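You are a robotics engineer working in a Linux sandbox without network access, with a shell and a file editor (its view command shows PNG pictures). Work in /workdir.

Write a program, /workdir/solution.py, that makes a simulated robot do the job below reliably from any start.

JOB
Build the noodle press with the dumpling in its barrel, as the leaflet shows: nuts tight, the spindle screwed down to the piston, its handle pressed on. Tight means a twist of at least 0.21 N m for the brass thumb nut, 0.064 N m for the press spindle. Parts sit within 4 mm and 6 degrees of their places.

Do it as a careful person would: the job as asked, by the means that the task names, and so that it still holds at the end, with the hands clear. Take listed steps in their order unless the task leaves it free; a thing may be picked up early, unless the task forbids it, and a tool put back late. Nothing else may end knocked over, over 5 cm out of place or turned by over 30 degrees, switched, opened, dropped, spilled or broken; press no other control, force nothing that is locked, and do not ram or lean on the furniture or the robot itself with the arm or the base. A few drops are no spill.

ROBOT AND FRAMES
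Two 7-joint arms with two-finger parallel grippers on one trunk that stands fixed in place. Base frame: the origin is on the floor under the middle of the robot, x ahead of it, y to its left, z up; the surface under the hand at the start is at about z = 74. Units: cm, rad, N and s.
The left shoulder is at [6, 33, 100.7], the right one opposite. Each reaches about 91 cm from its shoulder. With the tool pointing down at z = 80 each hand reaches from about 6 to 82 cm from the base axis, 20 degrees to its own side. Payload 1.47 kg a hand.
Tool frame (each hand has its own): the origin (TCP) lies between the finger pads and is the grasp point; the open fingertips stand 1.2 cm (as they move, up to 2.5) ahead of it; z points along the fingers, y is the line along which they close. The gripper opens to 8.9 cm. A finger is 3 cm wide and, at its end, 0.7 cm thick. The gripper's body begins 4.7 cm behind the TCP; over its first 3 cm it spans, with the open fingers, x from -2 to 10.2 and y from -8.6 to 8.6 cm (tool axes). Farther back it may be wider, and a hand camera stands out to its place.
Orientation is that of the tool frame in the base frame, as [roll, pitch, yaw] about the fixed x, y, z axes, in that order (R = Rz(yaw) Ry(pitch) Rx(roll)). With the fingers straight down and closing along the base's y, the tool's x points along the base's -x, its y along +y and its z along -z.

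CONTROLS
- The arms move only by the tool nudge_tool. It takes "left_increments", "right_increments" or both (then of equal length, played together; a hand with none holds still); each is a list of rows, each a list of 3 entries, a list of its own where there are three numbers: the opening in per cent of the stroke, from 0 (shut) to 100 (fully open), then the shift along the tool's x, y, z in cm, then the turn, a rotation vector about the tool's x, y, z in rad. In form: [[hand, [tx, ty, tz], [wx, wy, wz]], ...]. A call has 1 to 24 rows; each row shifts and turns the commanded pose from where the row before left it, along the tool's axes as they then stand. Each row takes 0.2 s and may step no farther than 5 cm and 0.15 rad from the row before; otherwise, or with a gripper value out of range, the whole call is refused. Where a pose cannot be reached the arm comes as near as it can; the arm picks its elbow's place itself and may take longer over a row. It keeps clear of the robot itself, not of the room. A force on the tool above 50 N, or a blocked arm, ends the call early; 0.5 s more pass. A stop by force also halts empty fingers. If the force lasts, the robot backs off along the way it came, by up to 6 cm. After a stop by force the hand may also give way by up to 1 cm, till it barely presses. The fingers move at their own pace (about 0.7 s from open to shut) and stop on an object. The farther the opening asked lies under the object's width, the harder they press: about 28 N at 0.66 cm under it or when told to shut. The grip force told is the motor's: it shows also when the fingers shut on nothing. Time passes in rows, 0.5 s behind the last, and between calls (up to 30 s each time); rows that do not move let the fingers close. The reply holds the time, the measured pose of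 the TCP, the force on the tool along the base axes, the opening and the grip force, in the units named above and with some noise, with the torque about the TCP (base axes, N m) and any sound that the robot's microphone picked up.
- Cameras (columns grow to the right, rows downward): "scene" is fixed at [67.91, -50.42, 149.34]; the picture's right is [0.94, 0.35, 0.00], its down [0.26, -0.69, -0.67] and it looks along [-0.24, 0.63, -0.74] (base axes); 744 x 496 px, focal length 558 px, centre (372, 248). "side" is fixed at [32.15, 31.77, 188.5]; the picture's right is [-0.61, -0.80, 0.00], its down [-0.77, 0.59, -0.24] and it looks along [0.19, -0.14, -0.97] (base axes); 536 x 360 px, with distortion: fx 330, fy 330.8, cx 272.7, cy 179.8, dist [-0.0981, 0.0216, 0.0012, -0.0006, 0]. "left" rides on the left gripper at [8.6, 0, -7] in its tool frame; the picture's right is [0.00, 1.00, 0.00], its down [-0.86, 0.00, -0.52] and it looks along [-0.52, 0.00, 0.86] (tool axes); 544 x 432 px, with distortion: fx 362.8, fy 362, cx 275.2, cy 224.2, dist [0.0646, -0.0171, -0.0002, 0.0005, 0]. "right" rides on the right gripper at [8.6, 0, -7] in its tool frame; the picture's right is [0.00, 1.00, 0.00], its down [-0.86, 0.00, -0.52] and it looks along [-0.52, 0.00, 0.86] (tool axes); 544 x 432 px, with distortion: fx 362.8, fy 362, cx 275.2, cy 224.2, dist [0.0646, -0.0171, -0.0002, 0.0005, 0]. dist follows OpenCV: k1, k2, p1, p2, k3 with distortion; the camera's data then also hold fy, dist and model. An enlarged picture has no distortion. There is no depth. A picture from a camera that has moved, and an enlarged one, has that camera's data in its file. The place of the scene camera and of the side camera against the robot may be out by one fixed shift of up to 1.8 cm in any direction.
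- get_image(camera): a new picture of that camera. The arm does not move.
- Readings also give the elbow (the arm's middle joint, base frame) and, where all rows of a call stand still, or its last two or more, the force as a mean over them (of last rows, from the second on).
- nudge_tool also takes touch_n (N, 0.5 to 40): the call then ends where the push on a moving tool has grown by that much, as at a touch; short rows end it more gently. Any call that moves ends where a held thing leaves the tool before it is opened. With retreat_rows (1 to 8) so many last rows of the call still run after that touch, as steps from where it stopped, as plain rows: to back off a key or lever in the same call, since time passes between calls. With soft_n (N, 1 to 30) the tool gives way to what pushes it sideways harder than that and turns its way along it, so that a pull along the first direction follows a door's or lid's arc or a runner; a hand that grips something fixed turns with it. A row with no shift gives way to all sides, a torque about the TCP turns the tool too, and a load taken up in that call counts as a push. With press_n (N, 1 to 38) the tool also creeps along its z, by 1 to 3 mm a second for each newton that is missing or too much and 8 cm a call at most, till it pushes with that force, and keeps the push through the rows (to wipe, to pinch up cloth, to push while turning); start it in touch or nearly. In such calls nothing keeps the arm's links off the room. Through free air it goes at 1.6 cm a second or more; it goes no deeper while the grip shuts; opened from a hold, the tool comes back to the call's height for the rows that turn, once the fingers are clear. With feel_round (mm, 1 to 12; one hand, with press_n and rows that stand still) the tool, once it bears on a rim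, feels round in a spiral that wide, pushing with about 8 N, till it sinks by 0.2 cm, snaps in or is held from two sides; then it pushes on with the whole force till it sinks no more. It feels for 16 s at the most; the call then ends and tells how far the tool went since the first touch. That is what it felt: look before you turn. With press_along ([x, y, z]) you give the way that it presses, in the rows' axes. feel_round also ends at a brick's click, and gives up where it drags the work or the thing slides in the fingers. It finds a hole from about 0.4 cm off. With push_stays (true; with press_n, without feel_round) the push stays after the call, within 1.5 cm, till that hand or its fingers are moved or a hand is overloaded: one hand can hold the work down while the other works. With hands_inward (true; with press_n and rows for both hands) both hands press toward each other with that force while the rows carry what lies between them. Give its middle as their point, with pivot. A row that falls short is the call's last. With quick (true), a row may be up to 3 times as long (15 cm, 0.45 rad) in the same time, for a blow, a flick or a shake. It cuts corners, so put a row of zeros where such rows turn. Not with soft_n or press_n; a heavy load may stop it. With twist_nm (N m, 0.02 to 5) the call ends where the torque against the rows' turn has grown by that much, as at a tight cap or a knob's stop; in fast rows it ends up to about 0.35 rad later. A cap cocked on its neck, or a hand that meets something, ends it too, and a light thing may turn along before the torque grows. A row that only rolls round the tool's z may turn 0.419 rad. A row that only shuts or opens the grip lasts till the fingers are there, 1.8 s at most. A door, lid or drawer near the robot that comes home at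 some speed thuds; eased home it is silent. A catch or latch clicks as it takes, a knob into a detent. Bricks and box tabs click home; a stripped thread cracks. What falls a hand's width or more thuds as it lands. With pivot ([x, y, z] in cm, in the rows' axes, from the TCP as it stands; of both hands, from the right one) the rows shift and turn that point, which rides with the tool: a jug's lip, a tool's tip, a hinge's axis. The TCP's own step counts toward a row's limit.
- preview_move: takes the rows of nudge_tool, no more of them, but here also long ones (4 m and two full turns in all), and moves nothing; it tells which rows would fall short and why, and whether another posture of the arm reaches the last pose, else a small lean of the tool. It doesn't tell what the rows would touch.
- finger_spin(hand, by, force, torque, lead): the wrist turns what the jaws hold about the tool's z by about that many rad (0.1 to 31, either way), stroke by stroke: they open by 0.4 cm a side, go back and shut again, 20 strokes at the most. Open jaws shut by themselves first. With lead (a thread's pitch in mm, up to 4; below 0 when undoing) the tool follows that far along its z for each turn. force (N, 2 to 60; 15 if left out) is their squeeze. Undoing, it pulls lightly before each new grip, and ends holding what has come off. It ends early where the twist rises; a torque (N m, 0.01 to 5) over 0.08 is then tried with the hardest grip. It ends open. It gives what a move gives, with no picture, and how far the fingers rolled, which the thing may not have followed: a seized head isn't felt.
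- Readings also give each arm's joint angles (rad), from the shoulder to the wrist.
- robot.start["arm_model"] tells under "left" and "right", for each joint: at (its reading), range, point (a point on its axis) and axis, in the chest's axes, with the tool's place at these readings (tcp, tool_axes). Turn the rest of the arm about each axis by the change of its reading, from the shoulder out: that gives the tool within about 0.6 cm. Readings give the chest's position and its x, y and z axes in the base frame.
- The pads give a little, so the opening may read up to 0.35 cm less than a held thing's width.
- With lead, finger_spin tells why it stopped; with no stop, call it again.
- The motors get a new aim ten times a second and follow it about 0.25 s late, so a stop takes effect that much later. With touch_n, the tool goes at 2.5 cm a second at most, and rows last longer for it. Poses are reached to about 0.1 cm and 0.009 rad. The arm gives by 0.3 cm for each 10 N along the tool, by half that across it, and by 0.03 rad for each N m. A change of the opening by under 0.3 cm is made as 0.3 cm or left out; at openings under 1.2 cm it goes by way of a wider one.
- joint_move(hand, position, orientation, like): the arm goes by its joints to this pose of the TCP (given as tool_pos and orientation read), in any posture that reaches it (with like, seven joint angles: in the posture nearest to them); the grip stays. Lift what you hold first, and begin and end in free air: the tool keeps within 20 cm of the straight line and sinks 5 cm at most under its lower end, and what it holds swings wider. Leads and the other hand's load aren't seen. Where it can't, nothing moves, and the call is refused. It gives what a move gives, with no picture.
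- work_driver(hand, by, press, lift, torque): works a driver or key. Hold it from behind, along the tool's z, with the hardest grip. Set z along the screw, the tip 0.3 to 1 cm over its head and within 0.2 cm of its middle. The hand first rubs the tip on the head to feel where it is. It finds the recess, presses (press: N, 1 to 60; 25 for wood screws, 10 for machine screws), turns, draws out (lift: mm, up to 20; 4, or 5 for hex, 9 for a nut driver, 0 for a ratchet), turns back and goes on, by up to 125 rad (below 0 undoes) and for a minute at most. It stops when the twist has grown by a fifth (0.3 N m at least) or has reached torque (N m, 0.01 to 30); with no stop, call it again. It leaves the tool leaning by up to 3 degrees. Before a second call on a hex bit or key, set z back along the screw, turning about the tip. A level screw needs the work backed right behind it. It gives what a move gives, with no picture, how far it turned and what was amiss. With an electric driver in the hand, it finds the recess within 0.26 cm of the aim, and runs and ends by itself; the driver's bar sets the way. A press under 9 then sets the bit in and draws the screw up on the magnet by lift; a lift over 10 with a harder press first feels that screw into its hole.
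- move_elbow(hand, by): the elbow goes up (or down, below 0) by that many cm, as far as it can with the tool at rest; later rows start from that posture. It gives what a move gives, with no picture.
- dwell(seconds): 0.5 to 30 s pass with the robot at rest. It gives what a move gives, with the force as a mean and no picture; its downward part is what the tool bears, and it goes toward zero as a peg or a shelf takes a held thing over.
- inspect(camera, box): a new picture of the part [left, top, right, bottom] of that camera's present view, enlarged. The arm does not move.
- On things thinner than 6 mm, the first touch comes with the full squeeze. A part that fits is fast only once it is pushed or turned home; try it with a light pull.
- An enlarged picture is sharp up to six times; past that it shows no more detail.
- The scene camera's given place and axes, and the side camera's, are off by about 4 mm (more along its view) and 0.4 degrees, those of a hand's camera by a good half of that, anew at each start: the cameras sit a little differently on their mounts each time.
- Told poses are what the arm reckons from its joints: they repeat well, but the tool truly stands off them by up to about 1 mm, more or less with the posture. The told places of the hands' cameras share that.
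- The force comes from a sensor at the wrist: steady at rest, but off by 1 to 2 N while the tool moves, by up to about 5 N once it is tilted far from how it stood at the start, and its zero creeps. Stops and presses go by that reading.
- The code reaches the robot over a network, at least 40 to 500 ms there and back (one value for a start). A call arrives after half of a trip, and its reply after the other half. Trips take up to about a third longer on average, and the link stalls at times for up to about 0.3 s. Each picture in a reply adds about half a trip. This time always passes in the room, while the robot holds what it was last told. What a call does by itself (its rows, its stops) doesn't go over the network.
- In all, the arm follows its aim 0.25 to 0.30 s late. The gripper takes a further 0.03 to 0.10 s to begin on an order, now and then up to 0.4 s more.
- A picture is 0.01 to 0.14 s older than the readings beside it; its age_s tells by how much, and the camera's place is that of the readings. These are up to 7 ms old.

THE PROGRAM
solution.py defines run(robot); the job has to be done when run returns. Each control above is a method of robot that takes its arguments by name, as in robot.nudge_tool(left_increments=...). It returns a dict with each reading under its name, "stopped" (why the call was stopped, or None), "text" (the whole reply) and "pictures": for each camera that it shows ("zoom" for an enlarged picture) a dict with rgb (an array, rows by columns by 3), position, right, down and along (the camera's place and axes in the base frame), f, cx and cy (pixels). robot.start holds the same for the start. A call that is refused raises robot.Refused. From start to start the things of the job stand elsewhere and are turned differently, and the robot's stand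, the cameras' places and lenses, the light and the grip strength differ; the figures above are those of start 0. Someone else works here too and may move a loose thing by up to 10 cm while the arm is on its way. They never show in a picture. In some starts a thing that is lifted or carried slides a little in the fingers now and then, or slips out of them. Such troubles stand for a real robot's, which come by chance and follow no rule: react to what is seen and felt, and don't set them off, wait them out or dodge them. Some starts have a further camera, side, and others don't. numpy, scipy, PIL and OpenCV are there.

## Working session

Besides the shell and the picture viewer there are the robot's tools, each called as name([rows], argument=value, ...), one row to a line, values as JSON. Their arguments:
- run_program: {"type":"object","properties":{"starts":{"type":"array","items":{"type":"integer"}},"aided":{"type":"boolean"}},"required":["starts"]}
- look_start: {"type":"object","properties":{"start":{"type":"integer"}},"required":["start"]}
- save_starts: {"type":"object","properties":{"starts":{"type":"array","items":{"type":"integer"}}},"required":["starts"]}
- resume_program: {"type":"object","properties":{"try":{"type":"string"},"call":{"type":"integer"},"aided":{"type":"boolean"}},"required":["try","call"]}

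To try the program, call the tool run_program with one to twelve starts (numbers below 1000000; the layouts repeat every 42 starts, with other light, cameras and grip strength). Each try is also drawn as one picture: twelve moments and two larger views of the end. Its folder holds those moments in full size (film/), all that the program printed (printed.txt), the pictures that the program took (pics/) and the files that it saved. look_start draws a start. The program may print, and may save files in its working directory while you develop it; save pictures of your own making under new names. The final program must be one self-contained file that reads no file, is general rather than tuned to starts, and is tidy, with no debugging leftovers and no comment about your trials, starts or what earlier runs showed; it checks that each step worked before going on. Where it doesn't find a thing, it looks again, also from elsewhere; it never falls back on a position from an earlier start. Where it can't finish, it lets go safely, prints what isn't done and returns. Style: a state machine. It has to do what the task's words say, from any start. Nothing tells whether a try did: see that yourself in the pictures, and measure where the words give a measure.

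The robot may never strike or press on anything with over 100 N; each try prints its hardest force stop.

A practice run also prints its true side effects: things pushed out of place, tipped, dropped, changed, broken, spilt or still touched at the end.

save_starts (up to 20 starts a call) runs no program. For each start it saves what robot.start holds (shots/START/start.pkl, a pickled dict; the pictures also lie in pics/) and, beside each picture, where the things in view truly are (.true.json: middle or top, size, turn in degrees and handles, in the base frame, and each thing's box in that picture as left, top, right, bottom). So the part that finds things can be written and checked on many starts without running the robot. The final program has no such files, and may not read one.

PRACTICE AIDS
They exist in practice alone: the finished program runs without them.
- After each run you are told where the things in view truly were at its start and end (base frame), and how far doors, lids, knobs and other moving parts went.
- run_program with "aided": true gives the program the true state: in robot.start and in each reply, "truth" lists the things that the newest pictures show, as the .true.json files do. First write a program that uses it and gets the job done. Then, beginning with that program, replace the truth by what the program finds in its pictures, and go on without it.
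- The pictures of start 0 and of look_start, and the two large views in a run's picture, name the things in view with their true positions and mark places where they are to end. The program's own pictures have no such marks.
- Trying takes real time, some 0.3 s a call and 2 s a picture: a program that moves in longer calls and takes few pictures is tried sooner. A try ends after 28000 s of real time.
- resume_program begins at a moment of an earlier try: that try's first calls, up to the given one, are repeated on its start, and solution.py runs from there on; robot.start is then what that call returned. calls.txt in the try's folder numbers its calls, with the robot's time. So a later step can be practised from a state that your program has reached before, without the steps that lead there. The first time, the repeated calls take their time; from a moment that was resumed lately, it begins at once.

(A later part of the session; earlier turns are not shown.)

```bash
cd /workdir && wc -l src/*.py dev/*.py && cat src/a_geometry.py src/b_parts.py
```

```text
   204 src/a_geometry.py
   131 src/b_parts.py
   430 src/c_vision.py
   170 src/d_arm.py
   286 src/e_plan.py
   593 src/f_job.py
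    42 dev/base0.py
    98 dev/base1.py
    21 dev/steady.py
    20 dev/t1.py
    28 dev/t10.py
     7 dev/t11.py
    25 dev/t12.py
    21 dev/t13.py
    19 dev/t14.py
    11 dev/t15.py
    21 dev/t16.py
    43 dev/t2.py
    14 dev/t3.py
    32 dev/t4.py
    17 dev/t5.py
    12 dev/t6.py
    22 dev/t7.py
    12 dev/t8.py
    28 dev/t9.py
    43 dev/x1.py
    50 dev/x2.py
     8 dev/x3.py
     5 dev/x4.py
    79 dev/x6.py
    20 dev/x7.py
    52 dev/x8.py
    42 dev/x_drop.py
   100 dev/z_debug.py
  2706 total
"""Builds the noodle press from the parts on the two trays, in the leaflet's order.

Parts are found by fitting their drawn shapes to the edges in the hand cameras' pictures.
Lengths are in cm, angles in rad, forces in N and twists in N m.
"""
import contextlib
import copy
import enum
import functools
import itertools
import math
import operator
import re
from dataclasses import dataclass, replace

import cv2
import numpy as np
from scipy.spatial.transform import Rotation

# ---------------------------------------------------------------------------- geometry

UP = np.array([0.0, 0.0, 1.0])
THIRD = 2 * math.pi / 3
rad = math.radians
norm = np.linalg.norm
first = operator.itemgetter(0)


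def rot(vector):
    return Rotation.from_rotvec(vector).as_matrix()


def rotvec(matrix):
    return Rotation.from_matrix(matrix).as_rotvec()


def wrap(angle, period=2 * math.pi):
    return (angle + period / 2) % period - period / 2


def polar(radius, angle, z=0.0):
    return np.array([radius * math.cos(angle), radius * math.sin(angle), z])


def heading(vector):
    return math.atan2(vector[1], vector[0])


class Pose:
    """A place p and a turn R; `a @ b` chains two poses and `a(points)` maps points."""

    def __init__(self, p=(0, 0, 0), R=None):
        self.p = np.array(p, float)
        self.R = np.eye(3) if R is None else R

    def __matmul__(self, other):
        return Pose(self.p + self.R @ other.p, self.R @ other.R)

    def __call__(self, points):
        return np.asarray(points) @ self.R.T + self.p

    def __add__(self, shift):
        return Pose(self.p + shift, self.R)

    def local(self, points):
        return (np.asarray(points) - self.p) @ self.R

    def inverse(self):
        return Pose(-self.R.T @ self.p, self.R.T)

    @property
    def yaw(self):
        return math.atan2(self.R[1, 0] - self.R[0, 1], self.R[0, 0] + self.R[1, 1])

    @property
    def tilt(self):
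        return math.acos(min(1.0, max(-1.0, self.R[2, 2])))


def upright(p=(0, 0, 0), yaw=0.0):
    return Pose(p, rot(yaw * UP))


def tool_axes(facing, lean=0.0, roll=0.0):
    """Fingers down, the camera on the side `facing`, then leant that way and rolled sideways."""
    return rot(facing * UP) @ rot([roll, 0, 0]) @ rot([0, -lean, 0]) @ np.diag([1.0, -1, -1])


class Prism:
    """A convex polygon, grown by a radius that changes with height: (z, radius) pairs."""

    def __init__(self, profile, corners=((0, 0),), pose=None, hole=False):
        self.z, self.r = np.array(profile, float).T
        self.corners = np.array(corners, float)[:, :2]
        self.pose = pose or Pose()
        self.hole = hole

    def distance(self, points):
        """Roughly the distance of points from the surface, below zero inside."""
        points = self.pose.local(points)
        x, y, z = points[..., 0], points[..., 1], points[..., 2]
        if len(self.corners) == 1:
            across = np.hypot(x - self.corners[0, 0], y - self.corners[0, 1])
        else:
            across, inside = np.inf, len(self.corners) > 2
            for a, b in zip(self.corners, np.roll(self.corners, -1, 0)):
                (ex, ey), dx, dy = b - a, x - a[0], y - a[1]
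                t = np.clip((dx * ex + dy * ey) / (ex * ex + ey * ey), 0, 1)
                across = np.minimum(across, np.hypot(dx - t * ex, dy - t * ey))
                inside = inside & (ex * dy > ey * dx)
            across = np.where(inside, -across, across)
        ends = np.maximum(self.z[0] - z, z - self.z[-1]) - (0.1 if self.hole else 0)
        return np.maximum(across - np.interp(z, self.z, self.r), ends)

    def ring(self, z, radius, spacing):
        """Points round the prism at one height, and the tangents there."""
        def middles(length, least=0):
            count = max(least, round(length / spacing))
            return (np.arange(count) + 0.5) / max(count, 1)

        points, angles = [], []
        after = np.roll(self.corners, -1, 0)
        bend = 2 * math.pi / len(self.corners)
        for a, b in zip(self.corners, after):
            normal = heading(b - a) - math.pi / 2
            run = middles(norm(b - a), 2 if norm(b - a) else 0)
            arc = middles(radius * bend, round(bend * 1.3) if radius else 0)
            points += [a + run[:, None] * (b - a), np.tile(b, (len(arc), 1))]
            angles += [np.full(len(run), normal), normal + bend * arc]
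        angles = np.concatenate(angles)
        cos, sin, zero = np.cos(angles), np.sin(angles), np.zeros(len(angles))
        points = np.c_[np.concatenate(points) + radius * np.c_[cos, sin], zero + z]
        return self.pose(points), np.c_[-sin, cos, zero] @ self.pose.R.T

    def flanks(self, eye, spacing):
        """Points on the outline of a round prism's side as seen from eye, and the tangents."""
        eye = self.pose.local(eye) - [*self.corners[0], 0]
        for z0, z1, r0, r1 in zip(self.z, self.z[1:], self.r, self.r[1:]):
            if len(self.corners) > 1 or self.hole or z1 - z0 < spacing / 2:
                continue
            slope = (r1 - r0) / (z1 - z0)
            cosine = (r0 + slope * (eye[2] - z0)) / (norm(eye[:2]) + 1e-9)
            count = round((z1 - z0) / spacing + 0.5)
            t = ((np.arange(count) + 0.5) / count)[:, None]
            for side in (-1, 1) if abs(cosine) < 1 else ():
                angle = heading(eye) + side * math.acos(cosine)
                a, b = polar(r0, angle, z0), polar(r1, angle, z1)
                points = a + t * (b - a) + [*self.corners[0], 0]
                yield self.pose(points), np.tile(self.pose.R @ (b - a) / norm(b - a), (count, 1))


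class Shape:
    """Prisms less the holes in them.

    It looks the same after a turn by period (0: after any turn). Of a smooth shape only the
    outline shows as an edge.
    """

    def __init__(self, *prisms, period=0.0, smooth=False):
        self.prisms, self.period, self.smooth = prisms, period, smooth
        skin, rings = [], []
        for prism in prisms:
            levels = np.union1d(prism.z[[0, -1]], np.arange(prism.z[0], prism.z[-1], 0.8))
            skin += [prism.ring(z, np.interp(z, prism.z, prism.r), 0.8)[0] for z in levels]
            for z, radius in zip(prism.z, prism.r):
                points, tangents = prism.ring(z, radius, 0.2 + 0.04 * (radius + np.ptp(prism.corners)))
                solids = [other for other in prisms if other is not prism and not (other.hole or prism.hole)]
                free = np.ones(len(points), bool)
                for other in solids:
                    free &= other.distance(points + (0.01 if z < prism.z[-1] else -0.01) * UP) > 0
                rings.append((points[free], tangents[free]))
        self.skin, self.rings = np.concatenate(skin), rings
        self.height = self.skin[:, 2].max()
        self.radius = norm(self.skin[:, :2], axis=1).max()
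        self.middle = self.height / 2 * UP

    def distance(self, points):
        distance = np.inf
        for prism in self.prisms:
            own = prism.distance(points)
            distance = np.maximum(distance, -own) if prism.hole else np.minimum(distance, own)
        return distance

    def resting(self, tilt):
        """The pose in which the shape lies on the floor over the origin, tipped that far about its y axis."""
        R = rot([0, tilt, 0])
        return Pose([-(R @ self.middle)[0], 0, -(self.skin @ R[2]).min()], R)

    def hides(self, points, eye, through=False):
        """Which points the shape hides from eye (with through: also which it stands behind)."""
        rays = eye - points
        rays /= norm(rays, axis=1, keepdims=True)
        steps = np.r_[0.06:0.7:0.12, 0.8:4:0.25, 4:max(self.height, self.radius) + 4:0.5]
        steps = np.r_[steps, -steps[:16]] if through else steps
        return self.distance(points[:, None] + steps[:, None] * rays[:, None]).min(1) < -0.012

    def edges(self, eye):
        """Points on the edges that show from eye, and their tangents, in the shape's frame."""
        found = self.rings + [flank for prism in self.prisms for flank in prism.flanks(eye, 0.4)]
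        points, tangents = (np.concatenate(each) for each in zip(*found))
        rays = eye - points
        seen = np.abs((rays * tangents).sum(1)) < 0.9 * norm(rays, axis=1) + (np.abs(tangents[:, 2]) > 0.9) * 99
        seen &= (np.abs(self.distance(points)) < 0.03) & ~self.hides(points, eye, self.smooth)
        return points[seen], tangents[seen]


# ------------------------------------------------------------------------------- parts

TABLE = 74.0        # height of the table's top
TRAY = 74.4         # height of the trays' floors
RIM = 75.4          # height of the trays' rims
LEG_CIRCLE = 7.2    # from the press's axis to its legs
DISH_WALL = 0.64    # how far from its axis the fingers lie on the dish's wall
CORNERS = [polar(LEG_CIRCLE, k * THIRD) for k in range(3)]


def tube(radius, z0, z1, **rest):
    return Prism([(z0, radius), (z1, radius)], **rest)


def square(side):
    return [polar(side / math.sqrt(2), (k + 0.5) * math.pi / 2) for k in range(4)]


SHAPES = {
    "foot": Shape(
        Prism([(0, 9.8), (1.0, 9.8), (1.4, 9.3)]), tube(4.8, 1.4, 1.7), tube(4.42, 1.6, 1.7, hole=True),
        *[tube(1.4, 1.4, 3.2, corners=[c]) for c in CORNERS],
        *[tube(0, 0.5, 3.2, corners=square(1.02), pose=upright(c, heading(c)), hole=True) for c in CORNERS],
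        period=THIRD),
    "dish": Shape(Prism([(0, 4.2), (1.7, 5.2)]), Prism([(0.25, 4.0), (1.7, 5.05)], hole=True)),
    "leg": Shape(
        tube(0, 0, 1.7, corners=square(1.0)), tube(0.83, 1.7, 7.68), Prism([(7.68, 0.39), (19.9, 0.39)])),
    "plate": Shape(
        tube(1.6, 0, 0.8, corners=CORNERS), tube(3.07, 0, 0.8, hole=True),
        *[tube(0.44, 0, 0.8, corners=[c], hole=True) for c in CORNERS], period=THIRD),
    "cup": Shape(tube(3.01, 0, 2.38), tube(3.49, 0.8, 1.0), tube(2.74, 0.42, 2.38, hole=True)),
    "barrel": Shape(tube(2.68, 0, 6.18), tube(2.39, 0, 6.18, hole=True)),
    "dumpling": Shape(
        Prism([(0, 1.3), (0.1, 1.7), (0.4, 2.0), (0.8, 2.1), (2.6, 2.1), (3.0, 2.0), (3.3, 1.7), (3.4, 1.3)]),
        smooth=True),
    "piston": Shape(tube(2.3, 0, 1.2), tube(0.79, 1.2, 5.15)),
    "sleeve": Shape(tube(0.79, 0, 9.48), tube(0.44, 0, 9.48, hole=True)),
    "yoke": Shape(
        *[tube(1.25, 0, 0.8, corners=[(0, 0, 0), c]) for c in CORNERS], tube(1.68, 0, 1.95),
        tube(0.7, 0, 1.95, hole=True), *[tube(0.44, 0, 0.8, corners=[c], hole=True) for c in CORNERS],
        period=THIRD),
    "nut": Shape(tube(0.75, 0, 0.42), tube(1.35, 0.42, 1.38), tube(0.44, 0, 1.38, hole=True)),
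    "spindle": Shape(tube(0.65, 0, 6.05), tube(1.46, 6.05, 7.25), tube(0.49, 7.25, 8.5)),
    "handle": Shape(
        tube(1.08, 0, 2.47),
        *[tube(radius, start, end, pose=Pose(1.75 * UP, rot([side * math.pi / 2, 0, 0])))
          for side in (-1, 1) for radius, start, end in ((0.37, 0.5, 3.1), (0.78, 3.0, 7.5))],
        period=math.pi),
    "holder": Shape(tube(1.3, 0, 2.0)),
}


@dataclass(eq=False)
class Body:
    """A part and where it is believed to be."""
    kind: str
    pose: Pose

    @property
    def shape(self):
        return SHAPES[self.kind]

    @property
    def middle(self):
        return self.pose(self.shape.middle)

    @property
    def top(self):
        return self.pose(self.shape.height * UP)

    @property
    def skin(self):
        return self.pose(self.shape.skin)

    @property
    def is_toppled(self):
        return self.pose.tilt > 0.8


@dataclass
class Thread:
    home: float     # height of the part's underside above the table when it is tight
    pitch: float
    tight: float    # the least twist that it has to take


@dataclass
class Step:
    """One picture of the leaflet."""
    kind: str
    guide: str              # the part that it goes on or in
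    seat: float             # height of its underside above the table where it is let go
    entry: float            # how far it slides along its guide on the way there
    width: float            # between the pads
    opening: float          # of the fingers as they come and go
    tips: float             # height of the lowest fingertip above its underside
    leans: tuple = (0,)     # of the hand that holds it, in degrees
    pushes: tuple = (8, 8)  # the forces that seat it, tried in turn; none: it is left to slide in
    squeeze: float = 0.0    # the opening asked as the fingers close
    count: int = 1
    thread: Thread = None
    probes: tuple = ()      # flat spots beside its place, on which its lower end can be felt
    falls: tuple = ()       # the tilts, in degrees, at which it may lie after a fall

    @property
    def back(self):
        """How far along its axis the hand comes in on the part."""
        return SHAPES[self.kind].height - self.tips + 2.5


LEAFLET = [
    Step("dish", "foot", 1.4, 0.6, 0.5, 1.6, 1.06, (1, -1), pushes=(4, 4)),
    Step("leg", "foot", 1.5, 1.7, 0.8, 5.5, 13.7, (0, 15, 30, 40), pushes=(4, 4, 14), count=3,
         probes=((0, 3, -0.1), (0, -3, -0.1))),
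    Step("plate", "leg", 9.2, 12.2, 2.54, 3.5, 0.15),
    Step("cup", "plate", 9.2, 0.8, 6.04, 7.8, 1.15, (0, 15, -15), falls=(109, 180)),
    Step("barrel", "cup", 9.6, 2.0, 5.35, 7.3, 3.2, (0, 15, -15, 30)),
    Step("dumpling", "barrel", 14.2, 1.6, 4.2, 5.8, 1.8, (0, 15, -15, 30), pushes=(), squeeze=3.72,
         falls=(90,)),
    Step("piston", "barrel", 13.0, 2.8, 1.6, 3.5, 3.1, (0, 15, -15, 25), pushes=(3, 3), falls=(111,)),
    Step("sleeve", "leg", 10.0, 11.4, 1.58, 3.5, 6.0, (0, 15, 30, 40), count=3),
    Step("yoke", "leg", 19.5, 1.9, 3.38, 5.0, 0.95, (0, 8, -8)),
    Step("nut", "leg", 21.04, 0.4, 2.77, 4.4, 0.3, (0, 10, -10, 20), pushes=(4, 4), count=3,
         thread=Thread(20.3, 0.125, 0.21), falls=(90, 180)),
    Step("spindle", "yoke", 20.35, 1.15, 2.89, 4.6, 5.0, (0, 15, 30, 40), pushes=(4, 4),
         thread=Thread(18.2, 0.35, 0.064), probes=[polar(3.2, k * THIRD, -0.05) for k in range(3)]),
    Step("handle", "spindle", 25.5, 1.2, 2.2, 4.0, 0.9, (0, 10, -10, 20, -20), pushes=(19, 19)),
]
STEPS = {step.kind: step for step in LEAFLET}
```

```bash
cd /workdir && cat src/c_vision.py
```

```text
# ------------------------------------------------------------------------------ vision

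CAMERA = np.array([8.6, 0.0, -7.0])      # a hand camera's place in the tool frame
SIGHT = np.array([-0.516, 0.0, 0.856])   # and the way it looks
FAINT, CLEAR = 0.27, 0.45                # the least likeness of a part that is there, and of one in plain view


def fingertip(width):
    """How far the fingertips stand ahead of the TCP at an opening."""
    return math.sqrt(5.5 ** 2 - (width / 2 - 0.9) ** 2) - 3.0


def hand_boxes(width):
    """The hand as boxes in the tool frame, [lowest corner, highest corner]; fingers first."""
    end, half = fingertip(width), width / 2
    knuckle = min(half + 5.3, 0.27 * width + 6.2)
    finger = [[(-1.5, half, end - 1), (1.5, half + 0.7, end)],
              [(-1.5, half, end - 4.2), (1.5, half + 1.5, end - 1)],
              [(-1.2, half + 0.3, end - 6), (1.2, half + 2.8, end - 3.0)],
              [(-0.7, half + 1, end - 10), (0.7, knuckle, end - 5.5)]]
    mirrored = [[(lo[0], -hi[1], lo[2]), (hi[0], -lo[1], hi[2])] for lo, hi in finger]
    return np.array(finger + mirrored + [
        [(-2.6, -5.1, -8), (2.6, 5.1, -4.7)], [(-3.6, -5.1, -16), (3.6, 5.1, -8)],
        [(-5.5, -1.6, -12), (-3.2, 1.6, -8.4)], [(-5, -5, -30), (5, 5, -16)],
        [(3.6, -0.5, -13), (7.1, 0.5, -10)], [(7.1, -0.5, -12), (8.5, 0.5, -9)],
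        [(7.6, -1.2, -10), (11, 1.2, -6.7)]], float)


class View:
    """A picture without distortion, its camera's pose, and the hand that carries the camera."""

    def __init__(self, picture, tool, width, mount):
        self.f, self.centre = picture["f"], np.array([picture["cx"], picture["cy"]])
        rgb = np.ascontiguousarray(picture["rgb"], np.uint8)
        if "dist" in picture:
            def matrix(fy):
                return np.array([[self.f, 0, picture["cx"] - 0.5], [0, fy, picture["cy"] - 0.5], [0, 0, 1]])
            maps = cv2.initUndistortRectifyMap(matrix(picture.get("fy", self.f)), np.array(picture["dist"], float),
                                               None, matrix(self.f), rgb.shape[1::-1], cv2.CV_32FC1)
            rgb = cv2.remap(rgb, *maps, cv2.INTER_LINEAR, borderMode=cv2.BORDER_REPLICATE)
        self.rgb = cv2.GaussianBlur(rgb.astype(np.float32), (0, 0), 0.8)
        self.tone = np.sqrt(self.rgb + 4)
        self.size = np.array(rgb.shape[1::-1])
        axes = np.array([picture[key] for key in ("right", "down", "along")], float).T
        self.told = Pose(picture["position"], Rotation.from_matrix(axes).as_matrix())
        self.tool, self.width, self.fields = tool, width, {}
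        self.remount(mount)

    def remount(self, mount):
        """Corrects the camera's pose by a shift and a turn in the tool frame."""
        R, self.mount = self.tool.R, mount.copy()
        self.camera = Pose(self.told.p + R @ mount[:3], rot(R @ mount[3:]) @ self.told.R)

    def at(self, tool):
        """The same camera with the hand elsewhere, to tell what it would show."""
        view = copy.copy(self)
        view.tool, view.camera = tool, tool @ self.tool.inverse() @ self.camera
        return view

    def project(self, points):
        """Pixel coordinates and depths of points."""
        local = self.camera.local(points)
        depth = np.maximum(local[..., 2], 0.1)
        return local[..., :2] * (self.f / depth[..., None]) + self.centre - 0.5, depth

    def normals(self, points, tangents):
        """Unit normals, in the picture, of edges through points."""
        normals = np.cross(self.camera.local(points), tangents @ self.camera.R)[..., :2]
        return normals / (norm(normals, axis=-1, keepdims=True) + 1e-9)

    def shows(self, points):
        """Which points lie in the picture and not behind the fingers."""
        pixels, depth = self.project(points)
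        shown = ((pixels > 9) & (pixels < self.size - 10)).all(-1) & (depth > 1)
        rays = self.tool.local(points) - CAMERA + 1e-9
        for box in hand_boxes(self.width)[:8]:
            low, high = (box[0] - CAMERA) / rays, (box[1] - CAMERA) / rays
            enter, leave = np.minimum(low, high).max(-1), np.maximum(low, high).min(-1)
            shown &= (enter > leave) | (enter > 0.98)
        return shown

    @staticmethod
    def sample(image, pixels):
        found = cv2.remap(image, pixels.reshape(-1, pixels.shape[-2], 2).astype(np.float32), None, cv2.INTER_LINEAR)
        return found.reshape(*pixels.shape[:-1], -1)

    def colours(self, points):
        return self.sample(self.rgb, self.project(points)[0])

    def field(self, blur):
        """The edges' direction at each pixel, as a doubled angle's cosine and sine; zero where none."""
        blur = round(2 ** (round(2 * math.log2(max(blur, 0.7))) / 2), 1)
        if blur not in self.fields:
            tone = cv2.GaussianBlur(self.tone, (0, 0), max(0.3 * blur, 0.3))
            dx, dy = cv2.Sobel(tone, -1, 1, 0, scale=0.125), cv2.Sobel(tone, -1, 0, 1, scale=0.125)
            xx, yy, xy = ((a * b).sum(-1) for a, b in ((dx, dx), (dy, dy), (dx, dy)))
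            tensor = cv2.GaussianBlur(np.dstack([xx - yy, 2 * xy, xx + yy]), (0, 0), blur)
            floor = 2 * np.median(tensor[::4, ::4, 2]) + 0.02 / blur
            self.fields[blur] = tensor[..., :2] / (tensor[..., 2:] + floor)
        return self.fields[blur]

    def agreement(self, pixels, normals, blur):
        """How well the picture's edges run as expected at the pixels: 1 fully, 0 by chance."""
        found = self.sample(self.field(blur), pixels)
        x, y = normals[..., 0], normals[..., 1]
        return found[..., 0] * (x * x - y * y) + found[..., 1] * 2 * x * y

    def nearest_edges(self, pixels, normals, reach):
        """Distances in pixels along the normals to the likeliest edge, and weights for them."""
        steps = np.linspace(-1, 1, 33) * reach[:, None]
        line = pixels[:, None] + steps[..., None] * normals[:, None]
        aside = normals[:, None, ::-1] * [1, -1]
        ahead, behind = (sum(self.sample(self.rgb, line + shift * aside + side * normals[:, None])
                             for shift in (-1.5, 0, 1.5)) / 3 for side in (1, -1))
        strength = norm(ahead - behind, axis=-1) / (2 * np.sqrt(ahead.mean((1, 2)) + 4)[:, None])
        peak = np.zeros(strength.shape, bool)
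        peak[:, 1:-1] = (strength[:, 1:-1] > strength[:, :-2]) & (strength[:, 1:-1] >= strength[:, 2:])
        trust = strength ** 2 / (strength ** 2 + 0.25)
        likely = peak * trust * strength ** 0.3 * np.exp(-2 * np.linspace(-1, 1, 33) ** 2)
        best, rows = np.clip(likely.argmax(1), 1, 31), np.arange(len(pixels))
        before, at, after = (strength[rows, best + k] for k in (-1, 0, 1))
        fine = np.clip((before - after) / (2 * (before - 2 * at + after) - 1e-9), -0.5, 0.5)
        return steps[rows, best] + fine * reach / 16, (peak * trust)[rows, best]


def outline(bodies, view, others=()):
    """The bodies' edges that nothing known hides in a view: points and tangents."""
    found, eye = [], view.camera.p
    for body in bodies:
        points, tangents = body.shape.edges(body.pose.local(eye))
        points, tangents = body.pose(points), tangents @ body.pose.R.T
        shown = visible(points, view, {*bodies, *others} - {body})
        found.append((points[shown], tangents[shown]))
    return tuple(np.concatenate(each) for each in zip(*found))


def visible(points, view, bodies):
    """Which points a view shows past some bodies."""
    shown = view.shows(points)
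    for body in bodies:
        if shown.any():
            shown[shown] = ~screens(body, points[shown], view.camera.p)
    return shown


def screens(body, points, eye):
    """Which points a body hides from eye."""
    points, eye = body.pose.local(points), body.pose.local(eye)
    rays = eye - points + 1e-9
    low, high = (body.shape.skin.min(0) - points) / rays, (body.shape.skin.max(0) - points) / rays
    enter = np.maximum(np.minimum(low, high).max(1), 0.1 / norm(rays, axis=1))
    leave = np.minimum(np.maximum(low, high).min(1), 1)
    near, hidden = enter < leave, np.zeros(len(points), bool)
    if near.any():
        along = np.linspace(enter[near], leave[near], 20).T
        hidden[near] = body.shape.distance(points[near, None] + along[..., None] * rays[near, None]).min(1) < 0
    return hidden


def balance(normals):
    """Weights that let edges of all directions count alike, so that mere stripes score nothing."""
    sector = (np.arctan2(normals[:, 1], normals[:, 0]) * 4 / math.pi).round().astype(int) % 4
    weights = 1 / (np.bincount(sector)[sector] + 4)
    return weights / weights.sum()


def likeness(views, bodies, others=()):
    """How well the views' edges agree with the bodies', up to 1; None where too little shows."""
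    scores = []
    for view in views:
        points, tangents = outline(bodies, view, others)
        if len(points) >= 16:
            (pixels, depth), normals = view.project(points), view.normals(points, tangents)
            scores.append(view.agreement(pixels, normals, 0.05 * view.f / depth.mean()) @ balance(normals))
    return float(np.mean(scores)) if scores else None


class Group:
    """Bodies that move as one, by about `play` along and about the axes of `frame`."""

    def __init__(self, bodies, play, frame=None):
        self.bodies, self.play = bodies, np.array(play, float)
        self.frame = frame or upright(bodies[0].pose.p)
        self.motion = Pose()

    def move(self, amount):
        motion = self.frame @ Pose(amount[:3], rot(amount[3:])) @ self.frame.inverse()
        for body in self.bodies:
            body.pose = motion @ self.motion.inverse() @ body.pose
        self.motion = motion

    def pulls(self, view, points, tangents, reach):
        """How each edge point's error depends on the group's and the camera's motion; errors; weights."""
        points, tangents = self.motion(points), tangents @ self.motion.R.T
        (pixels, depth), normals = view.project(points), view.normals(points, tangents)
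        errors, weights = view.nearest_edges(pixels, normals, np.maximum(reach * view.f / depth, 3))
        across = np.c_[normals, -((pixels - view.centre) * normals).sum(1) / view.f] @ view.camera.R.T
        own = np.c_[across @ self.frame.R, np.cross(points - self.motion(self.frame.p), across) @ self.frame.R]
        mount = -np.c_[across @ view.tool.R, np.cross(points - view.camera.p, across) @ view.tool.R]
        return own, mount, errors * depth / view.f, weights / (0.02 + 0.003 * depth) ** 2


def fit(views, groups, reach, others=(), mount_play=np.zeros(6)):
    """Moves the groups onto the edges within reach in the views.

    With mount_play the camera's pose on the hand is fitted as well, and returned.
    """
    play = np.concatenate([group.play for group in groups] + [mount_play])
    free, x = play > 0, np.r_[np.zeros(6 * len(groups)), views[0].mount if views else np.zeros(6)]
    others = [*others, *(body for group in groups for body in group.bodies)]
    for turn in range(7):
        if turn in (0, 3):
            edges = []
            for (k, group), view in itertools.product(enumerate(groups), views):
                points, tangents = outline(group.bodies, view, others)
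                if len(points):
                    edges.append((k, view, group.motion.local(points), tangents @ group.motion.R))
        if not edges:
            break
        found = []
        for k, view, points, tangents in edges:
            own, mount, errors, weights = groups[k].pulls(view, points, tangents, reach)
            rows = np.zeros((len(own), len(play)))
            rows[:, 6 * k:6 * k + 6], rows[:, -6:] = own, mount
            found.append((rows[:, free], errors, weights))
        rows, errors, weights = (np.concatenate(each) for each in zip(*found))
        step, prior = np.zeros(free.sum()), play[free] ** -2
        for scale in np.array([1, 0.5, 0.3, 0.25]) * reach:
            weight = weights / (1 + ((errors - rows @ step) / scale) ** 2) ** 2
            step = np.linalg.solve(rows.T * weight @ rows + np.diag(prior),
                                   rows.T @ (weight * errors) - prior * x[free])
        x[free] += step
        for k, group in enumerate(groups):
            group.move(x[6 * k:6 * k + 6])
        if mount_play.any():
            for view in views:
                view.remount(x[-6:])
        reach = max(0.6 * reach, 0.12)
    return x[-6:]


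def sample_edges(points, tangents, weights, count):
    """So many of some edge points and their tangents, drawn by weight."""
    few = np.searchsorted(np.cumsum(weights), (np.arange(count) + 0.5) / count)
    return points[few], tangents[few]


def best_move(views, bodies, moves, step, others):
    """That one of some moves, about step apart, after which bodies agree best with the views."""
    turns, shifts = np.array([move.R.T for move in moves]), np.array([move.p for move in moves])
    scores = np.zeros(len(moves))
    for view in views:
        points, tangents = outline(bodies, view, others)
        if len(points):
            points, tangents = sample_edges(points, tangents, balance(view.normals(points, tangents)), 160)
            placed = points @ turns + shifts[:, None]
            pixels, depth = view.project(placed)
            normals = view.normals(placed, tangents @ turns)
            scores += view.agreement(pixels, normals, 0.4 * step * view.f / depth.mean()).mean(1)
    return moves[scores.argmax()]


def track(views, bodies, frame, play, moves, step, doubt, others):
    """Fits bodies where they are believed to be, or after one of some moves if that is better by doubt.

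    Returns their likeness; where they do not show that is zero, and they stay as they were.
    """
    start, best = [body.pose for body in bodies], (FAINT, None)
    for move, handicap in ((Pose(), 0), (best_move(views, bodies, moves, step, others), doubt)):
        for body, pose in zip(bodies, start):
            body.pose = move @ pose
        for reach in (2 * step, 0.25):
            fit(views, [Group(bodies, play, move @ frame)], reach, others)
        score = (likeness(views, bodies, others) or 0) - handicap
        if score > best[0]:
            best = (score, [body.pose for body in bodies])
    for body, pose in zip(bodies, best[1] or start):
        body.pose = pose
    return best[0] if best[1] else 0.0


def follow_sliding(views, bodies, step, count, others):
    """Tracks bodies that may have slid on their support, by up to count steps each way."""
    frame, has_yaw = upright(bodies[0].pose.p), bool(bodies[0].shape.period or bodies[0].is_toppled)
    shifts, turn = np.arange(-count, count + 1) * step, step / LEG_CIRCLE * has_yaw
    moves = [frame @ upright([x, y, 0], yaw) @ frame.inverse()
             for x, y, yaw in itertools.product(shifts, shifts, np.unique(np.arange(-3, 4) * turn))]
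    return track(views, bodies, frame, [2 * step, 2 * step, 0, 0, 0, turn / 3], moves, step, 0.02, others)


def follow_leaning(views, body, others):
    """Tracks a body that may have ridden up in its seat and tilted."""
    frame, tilts = upright(body.pose.p), np.linspace(-0.3, 0.3, 31)
    moves = [frame @ Pose(lift * UP, rot([x, y, 0])) @ frame.inverse()
             for x, y, lift in itertools.product(tilts, tilts, (0, 0.5, 1))]
    return track(views, [body], frame, [0.3, 0.3, 0.3, 0.04, 0.04, 0], moves, 0.4, 0.02, others)


def grid(centre, span, step, z):
    """Level points within span of centre, as rows by columns."""
    xs, ys = (middle + np.arange(-half, half + step / 2, step) for middle, half in zip(centre, span))
    return np.stack(np.broadcast_arrays(xs[:, None], ys, z), -1)


def grid_scores(views, kind, rest, places, yaws, step):
    """For each place and yaw, how well a part that rests there in pose `rest` agrees with the views."""
    @functools.cache
    def edges(slant, bearing):
        towards = rot(bearing * UP) @ rot([0, slant, 0])
        points, tangents = shape.edges(rest.local(35 * towards[:, 2]))
        points, tangents = rest(points), tangents @ rest.R.T
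        return sample_edges(points, tangents, balance(tangents @ towards), 40)

    shape, total, count = SHAPES[kind], np.zeros((len(places), len(yaws))), np.zeros(len(places))
    is_round, is_lying = len(yaws) == 1, abs(rest.R[2, 2]) < 0.99
    for view in views:
        rays = view.camera.p - places
        slants = np.round(np.arctan2(norm(rays[:, :2], axis=1), rays[:, 2]) / 0.25) * 0.25 * (is_round or is_lying)
        shown = view.shows(places + rest(shape.middle)[2] * UP)
        for slant in np.unique(slants[shown]):
            some = np.flatnonzero(shown & (slants == slant))
            blur = 0.5 * step * view.f / norm(rays[some], axis=1).mean()
            for k, yaw in enumerate(yaws):
                points, tangents = edges(slant, round(wrap(heading(rays[some].mean(0)) - yaw) * 3) / 3 * is_lying)
                turns = np.arctan2(rays[some, 1], rays[some, 0]) if is_round else np.array([yaw])
                turns = rot(turns[:, None] * UP).transpose(0, 2, 1)
                placed = places[some, None] + points @ turns
                normals = view.normals(placed, tangents @ turns)
                total[some, k] += view.agreement(view.project(placed)[0], normals, blur).mean(1)
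            count[some] += 1
    return total / (count[:, None] + 0.3)


def is_pale(views, body, brightness):
    """Whether the top of a body shows whitish, and at least that bright."""
    spots = body.middle + [polar(1.2, angle, 1.2) for angle in range(6)]
    red, _, blue = np.median([view.colours(spots) for view in views] or np.zeros((1, 1, 3)), (0, 1))
    return red > brightness and 0.6 * red < blue < 1.25 * red


def brassy_spots(views, centre, span, others):
    """The spot near centre, if any, that looks yellower than the wood in every view that shows it past the others."""
    places = grid(centre, (span, span), 0.4, TRAY + 0.8)
    least = np.full(places.shape[:2], np.inf)
    for view in views:
        red, green, blue = np.moveaxis(np.log(view.colours(places) + 10), -1, 0)
        shown = visible(places.reshape(-1, 3), view, others).reshape(least.shape)
        tint, wood = 2 * green - red - blue, shown & (red > blue + 0.2)
        if wood.any():
            tint = cv2.blur(shown * np.clip(tint - np.median(tint[wood]), 0, 0.4), (4, 4))
            least = np.where(shown, np.minimum(least, tint), least)
    least = np.nan_to_num(least, posinf=0)
    return list(places[least >= max(least.max(), 0.13)][:1])


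def socket_yaw(views, foot):
    """The yaw at which the foot's sockets lie on dark spots."""
    yaws = np.arange(-THIRD / 2, THIRD / 2, 0.01)
    probes = np.array([polar(radius, k * math.pi / 3, 3.2) for radius in (0.25, 1.05) for k in range(6)])
    spots = foot.pose.p + [[polar(LEG_CIRCLE, yaw + k * THIRD) + probes for k in range(3)] for yaw in yaws]
    scores = np.zeros(len(yaws))
    for view in views:
        tone = np.log(view.colours(spots).sum(-1) + 15)
        contrast = np.median(tone[..., 6:], -1) - tone[..., :6].mean(-1)
        scores += (np.clip(contrast, -0.3, 1) * view.shows(spots).all(-1)).sum(1)
    return yaws[scores.argmax()]


def search(views, kind, rest, centre, span, floor, most, others):
    """The likeliest places of a part within span of centre, as (likeness, body).

    The part rests in pose `rest` on floor(places), which is not a number where it cannot be.
    """
    shape = SHAPES[kind]
    period = shape.period if abs(rest.R[2, 2]) > 0.99 else 2 * math.pi
    size = norm(rest(shape.skin)[:, :2], axis=1).max()
    step = min(max(0.4, size / 8), 1.0, min(span) / 15)
    places, found = grid(centre, span, step, 0).reshape(-1, 3), []
    places[:, 2] = floor(places)
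    places = places[~np.isnan(places[:, 2])]
    yaws = np.arange(0, period, step / size) if period else [0.0]
    scores = grid_scores(views, kind, rest, places, yaws, step)
    while len(found) < most and scores.max(initial=0) > 0.08:
        at, turn = np.unravel_index(scores.argmax(), scores.shape)
        scores[norm(places - places[at], axis=1) < 1.5] = 0
        near = grid(places[at], (step, step), step / 3, places[at, 2]).reshape(-1, 3)
        turns = yaws[turn] + np.linspace(-1, 1, 7) * step / size if period else yaws
        fine = grid_scores(views, kind, rest, near, turns, step / 2)
        at, turn = np.unravel_index(fine.argmax(), fine.shape)
        body = Body(kind, upright(near[at], turns[turn]) @ rest)
        seeing = [view for view in views if view.shows(body.middle)]
        if kind == "foot":
            fit(seeing, [Group([body], [0.5, 0.5, 0, 0, 0, 0])], 0.5, others)
            body.pose = upright(body.pose.p, socket_yaw(views, body))
        fit(seeing, [Group([body], [0.5, 0.5, 0, 0, 0, 0.1 * bool(period)])], 0.4, others)
        score = likeness(seeing, [body], others) or 0.0
        found.append((score if kind != "dumpling" or is_pale(seeing, body, 80) else 0.0, body))
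    return found


class Tray:
    """The rectangle of a blue tray."""

    def __init__(self, corners):
        self.pose = upright([*corners.mean(0), 0], wrap(heading(corners[1] - corners[0]), math.pi / 2))
        self.half = np.abs(self.pose.local(np.c_[corners, np.zeros(4)])).mean(0)[:2]
        x, y = self.half - 0.45
        self.rim = self.pose(tube(0, 0, 0, corners=[(x, y), (-x, y), (-x, -y), (x, -y)]).ring(RIM, 0, 0.5)[0])

    def depth(self, points):
        """How far inside the tray points lie."""
        return (self.half - np.abs(self.pose.local(points)[..., :2])).min(-1)


def find_trays(views, centre, span):
    places = grid(centre, span, 0.3, (TRAY + RIM) / 2)
    votes = np.zeros(places.shape[:2])
    for view in views:
        red, _, blue = np.moveaxis(view.colours(places), -1, 0)
        votes += view.shows(places) * np.where(blue > 1.25 * red + 5, 1, -1)
    mask, trays = (votes > 0).astype(np.uint8), []
    for operation, size in ((cv2.MORPH_OPEN, 3), (cv2.MORPH_CLOSE, 11), (cv2.MORPH_OPEN, 7)):
        mask = cv2.morphologyEx(mask, operation, np.ones((size, size), np.uint8))
    for contour in cv2.findContours(mask, cv2.RETR_EXTERNAL, cv2.CHAIN_APPROX_NONE)[0]:
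        if cv2.contourArea(cv2.convexHull(contour)) * 0.3 ** 2 > 300:
            points = places[contour[:, 0, 1], contour[:, 0, 0], :2]
            trays.append(Tray(cv2.boxPoints(cv2.minAreaRect(points.astype(np.float32))).astype(float)))
    return trays
```

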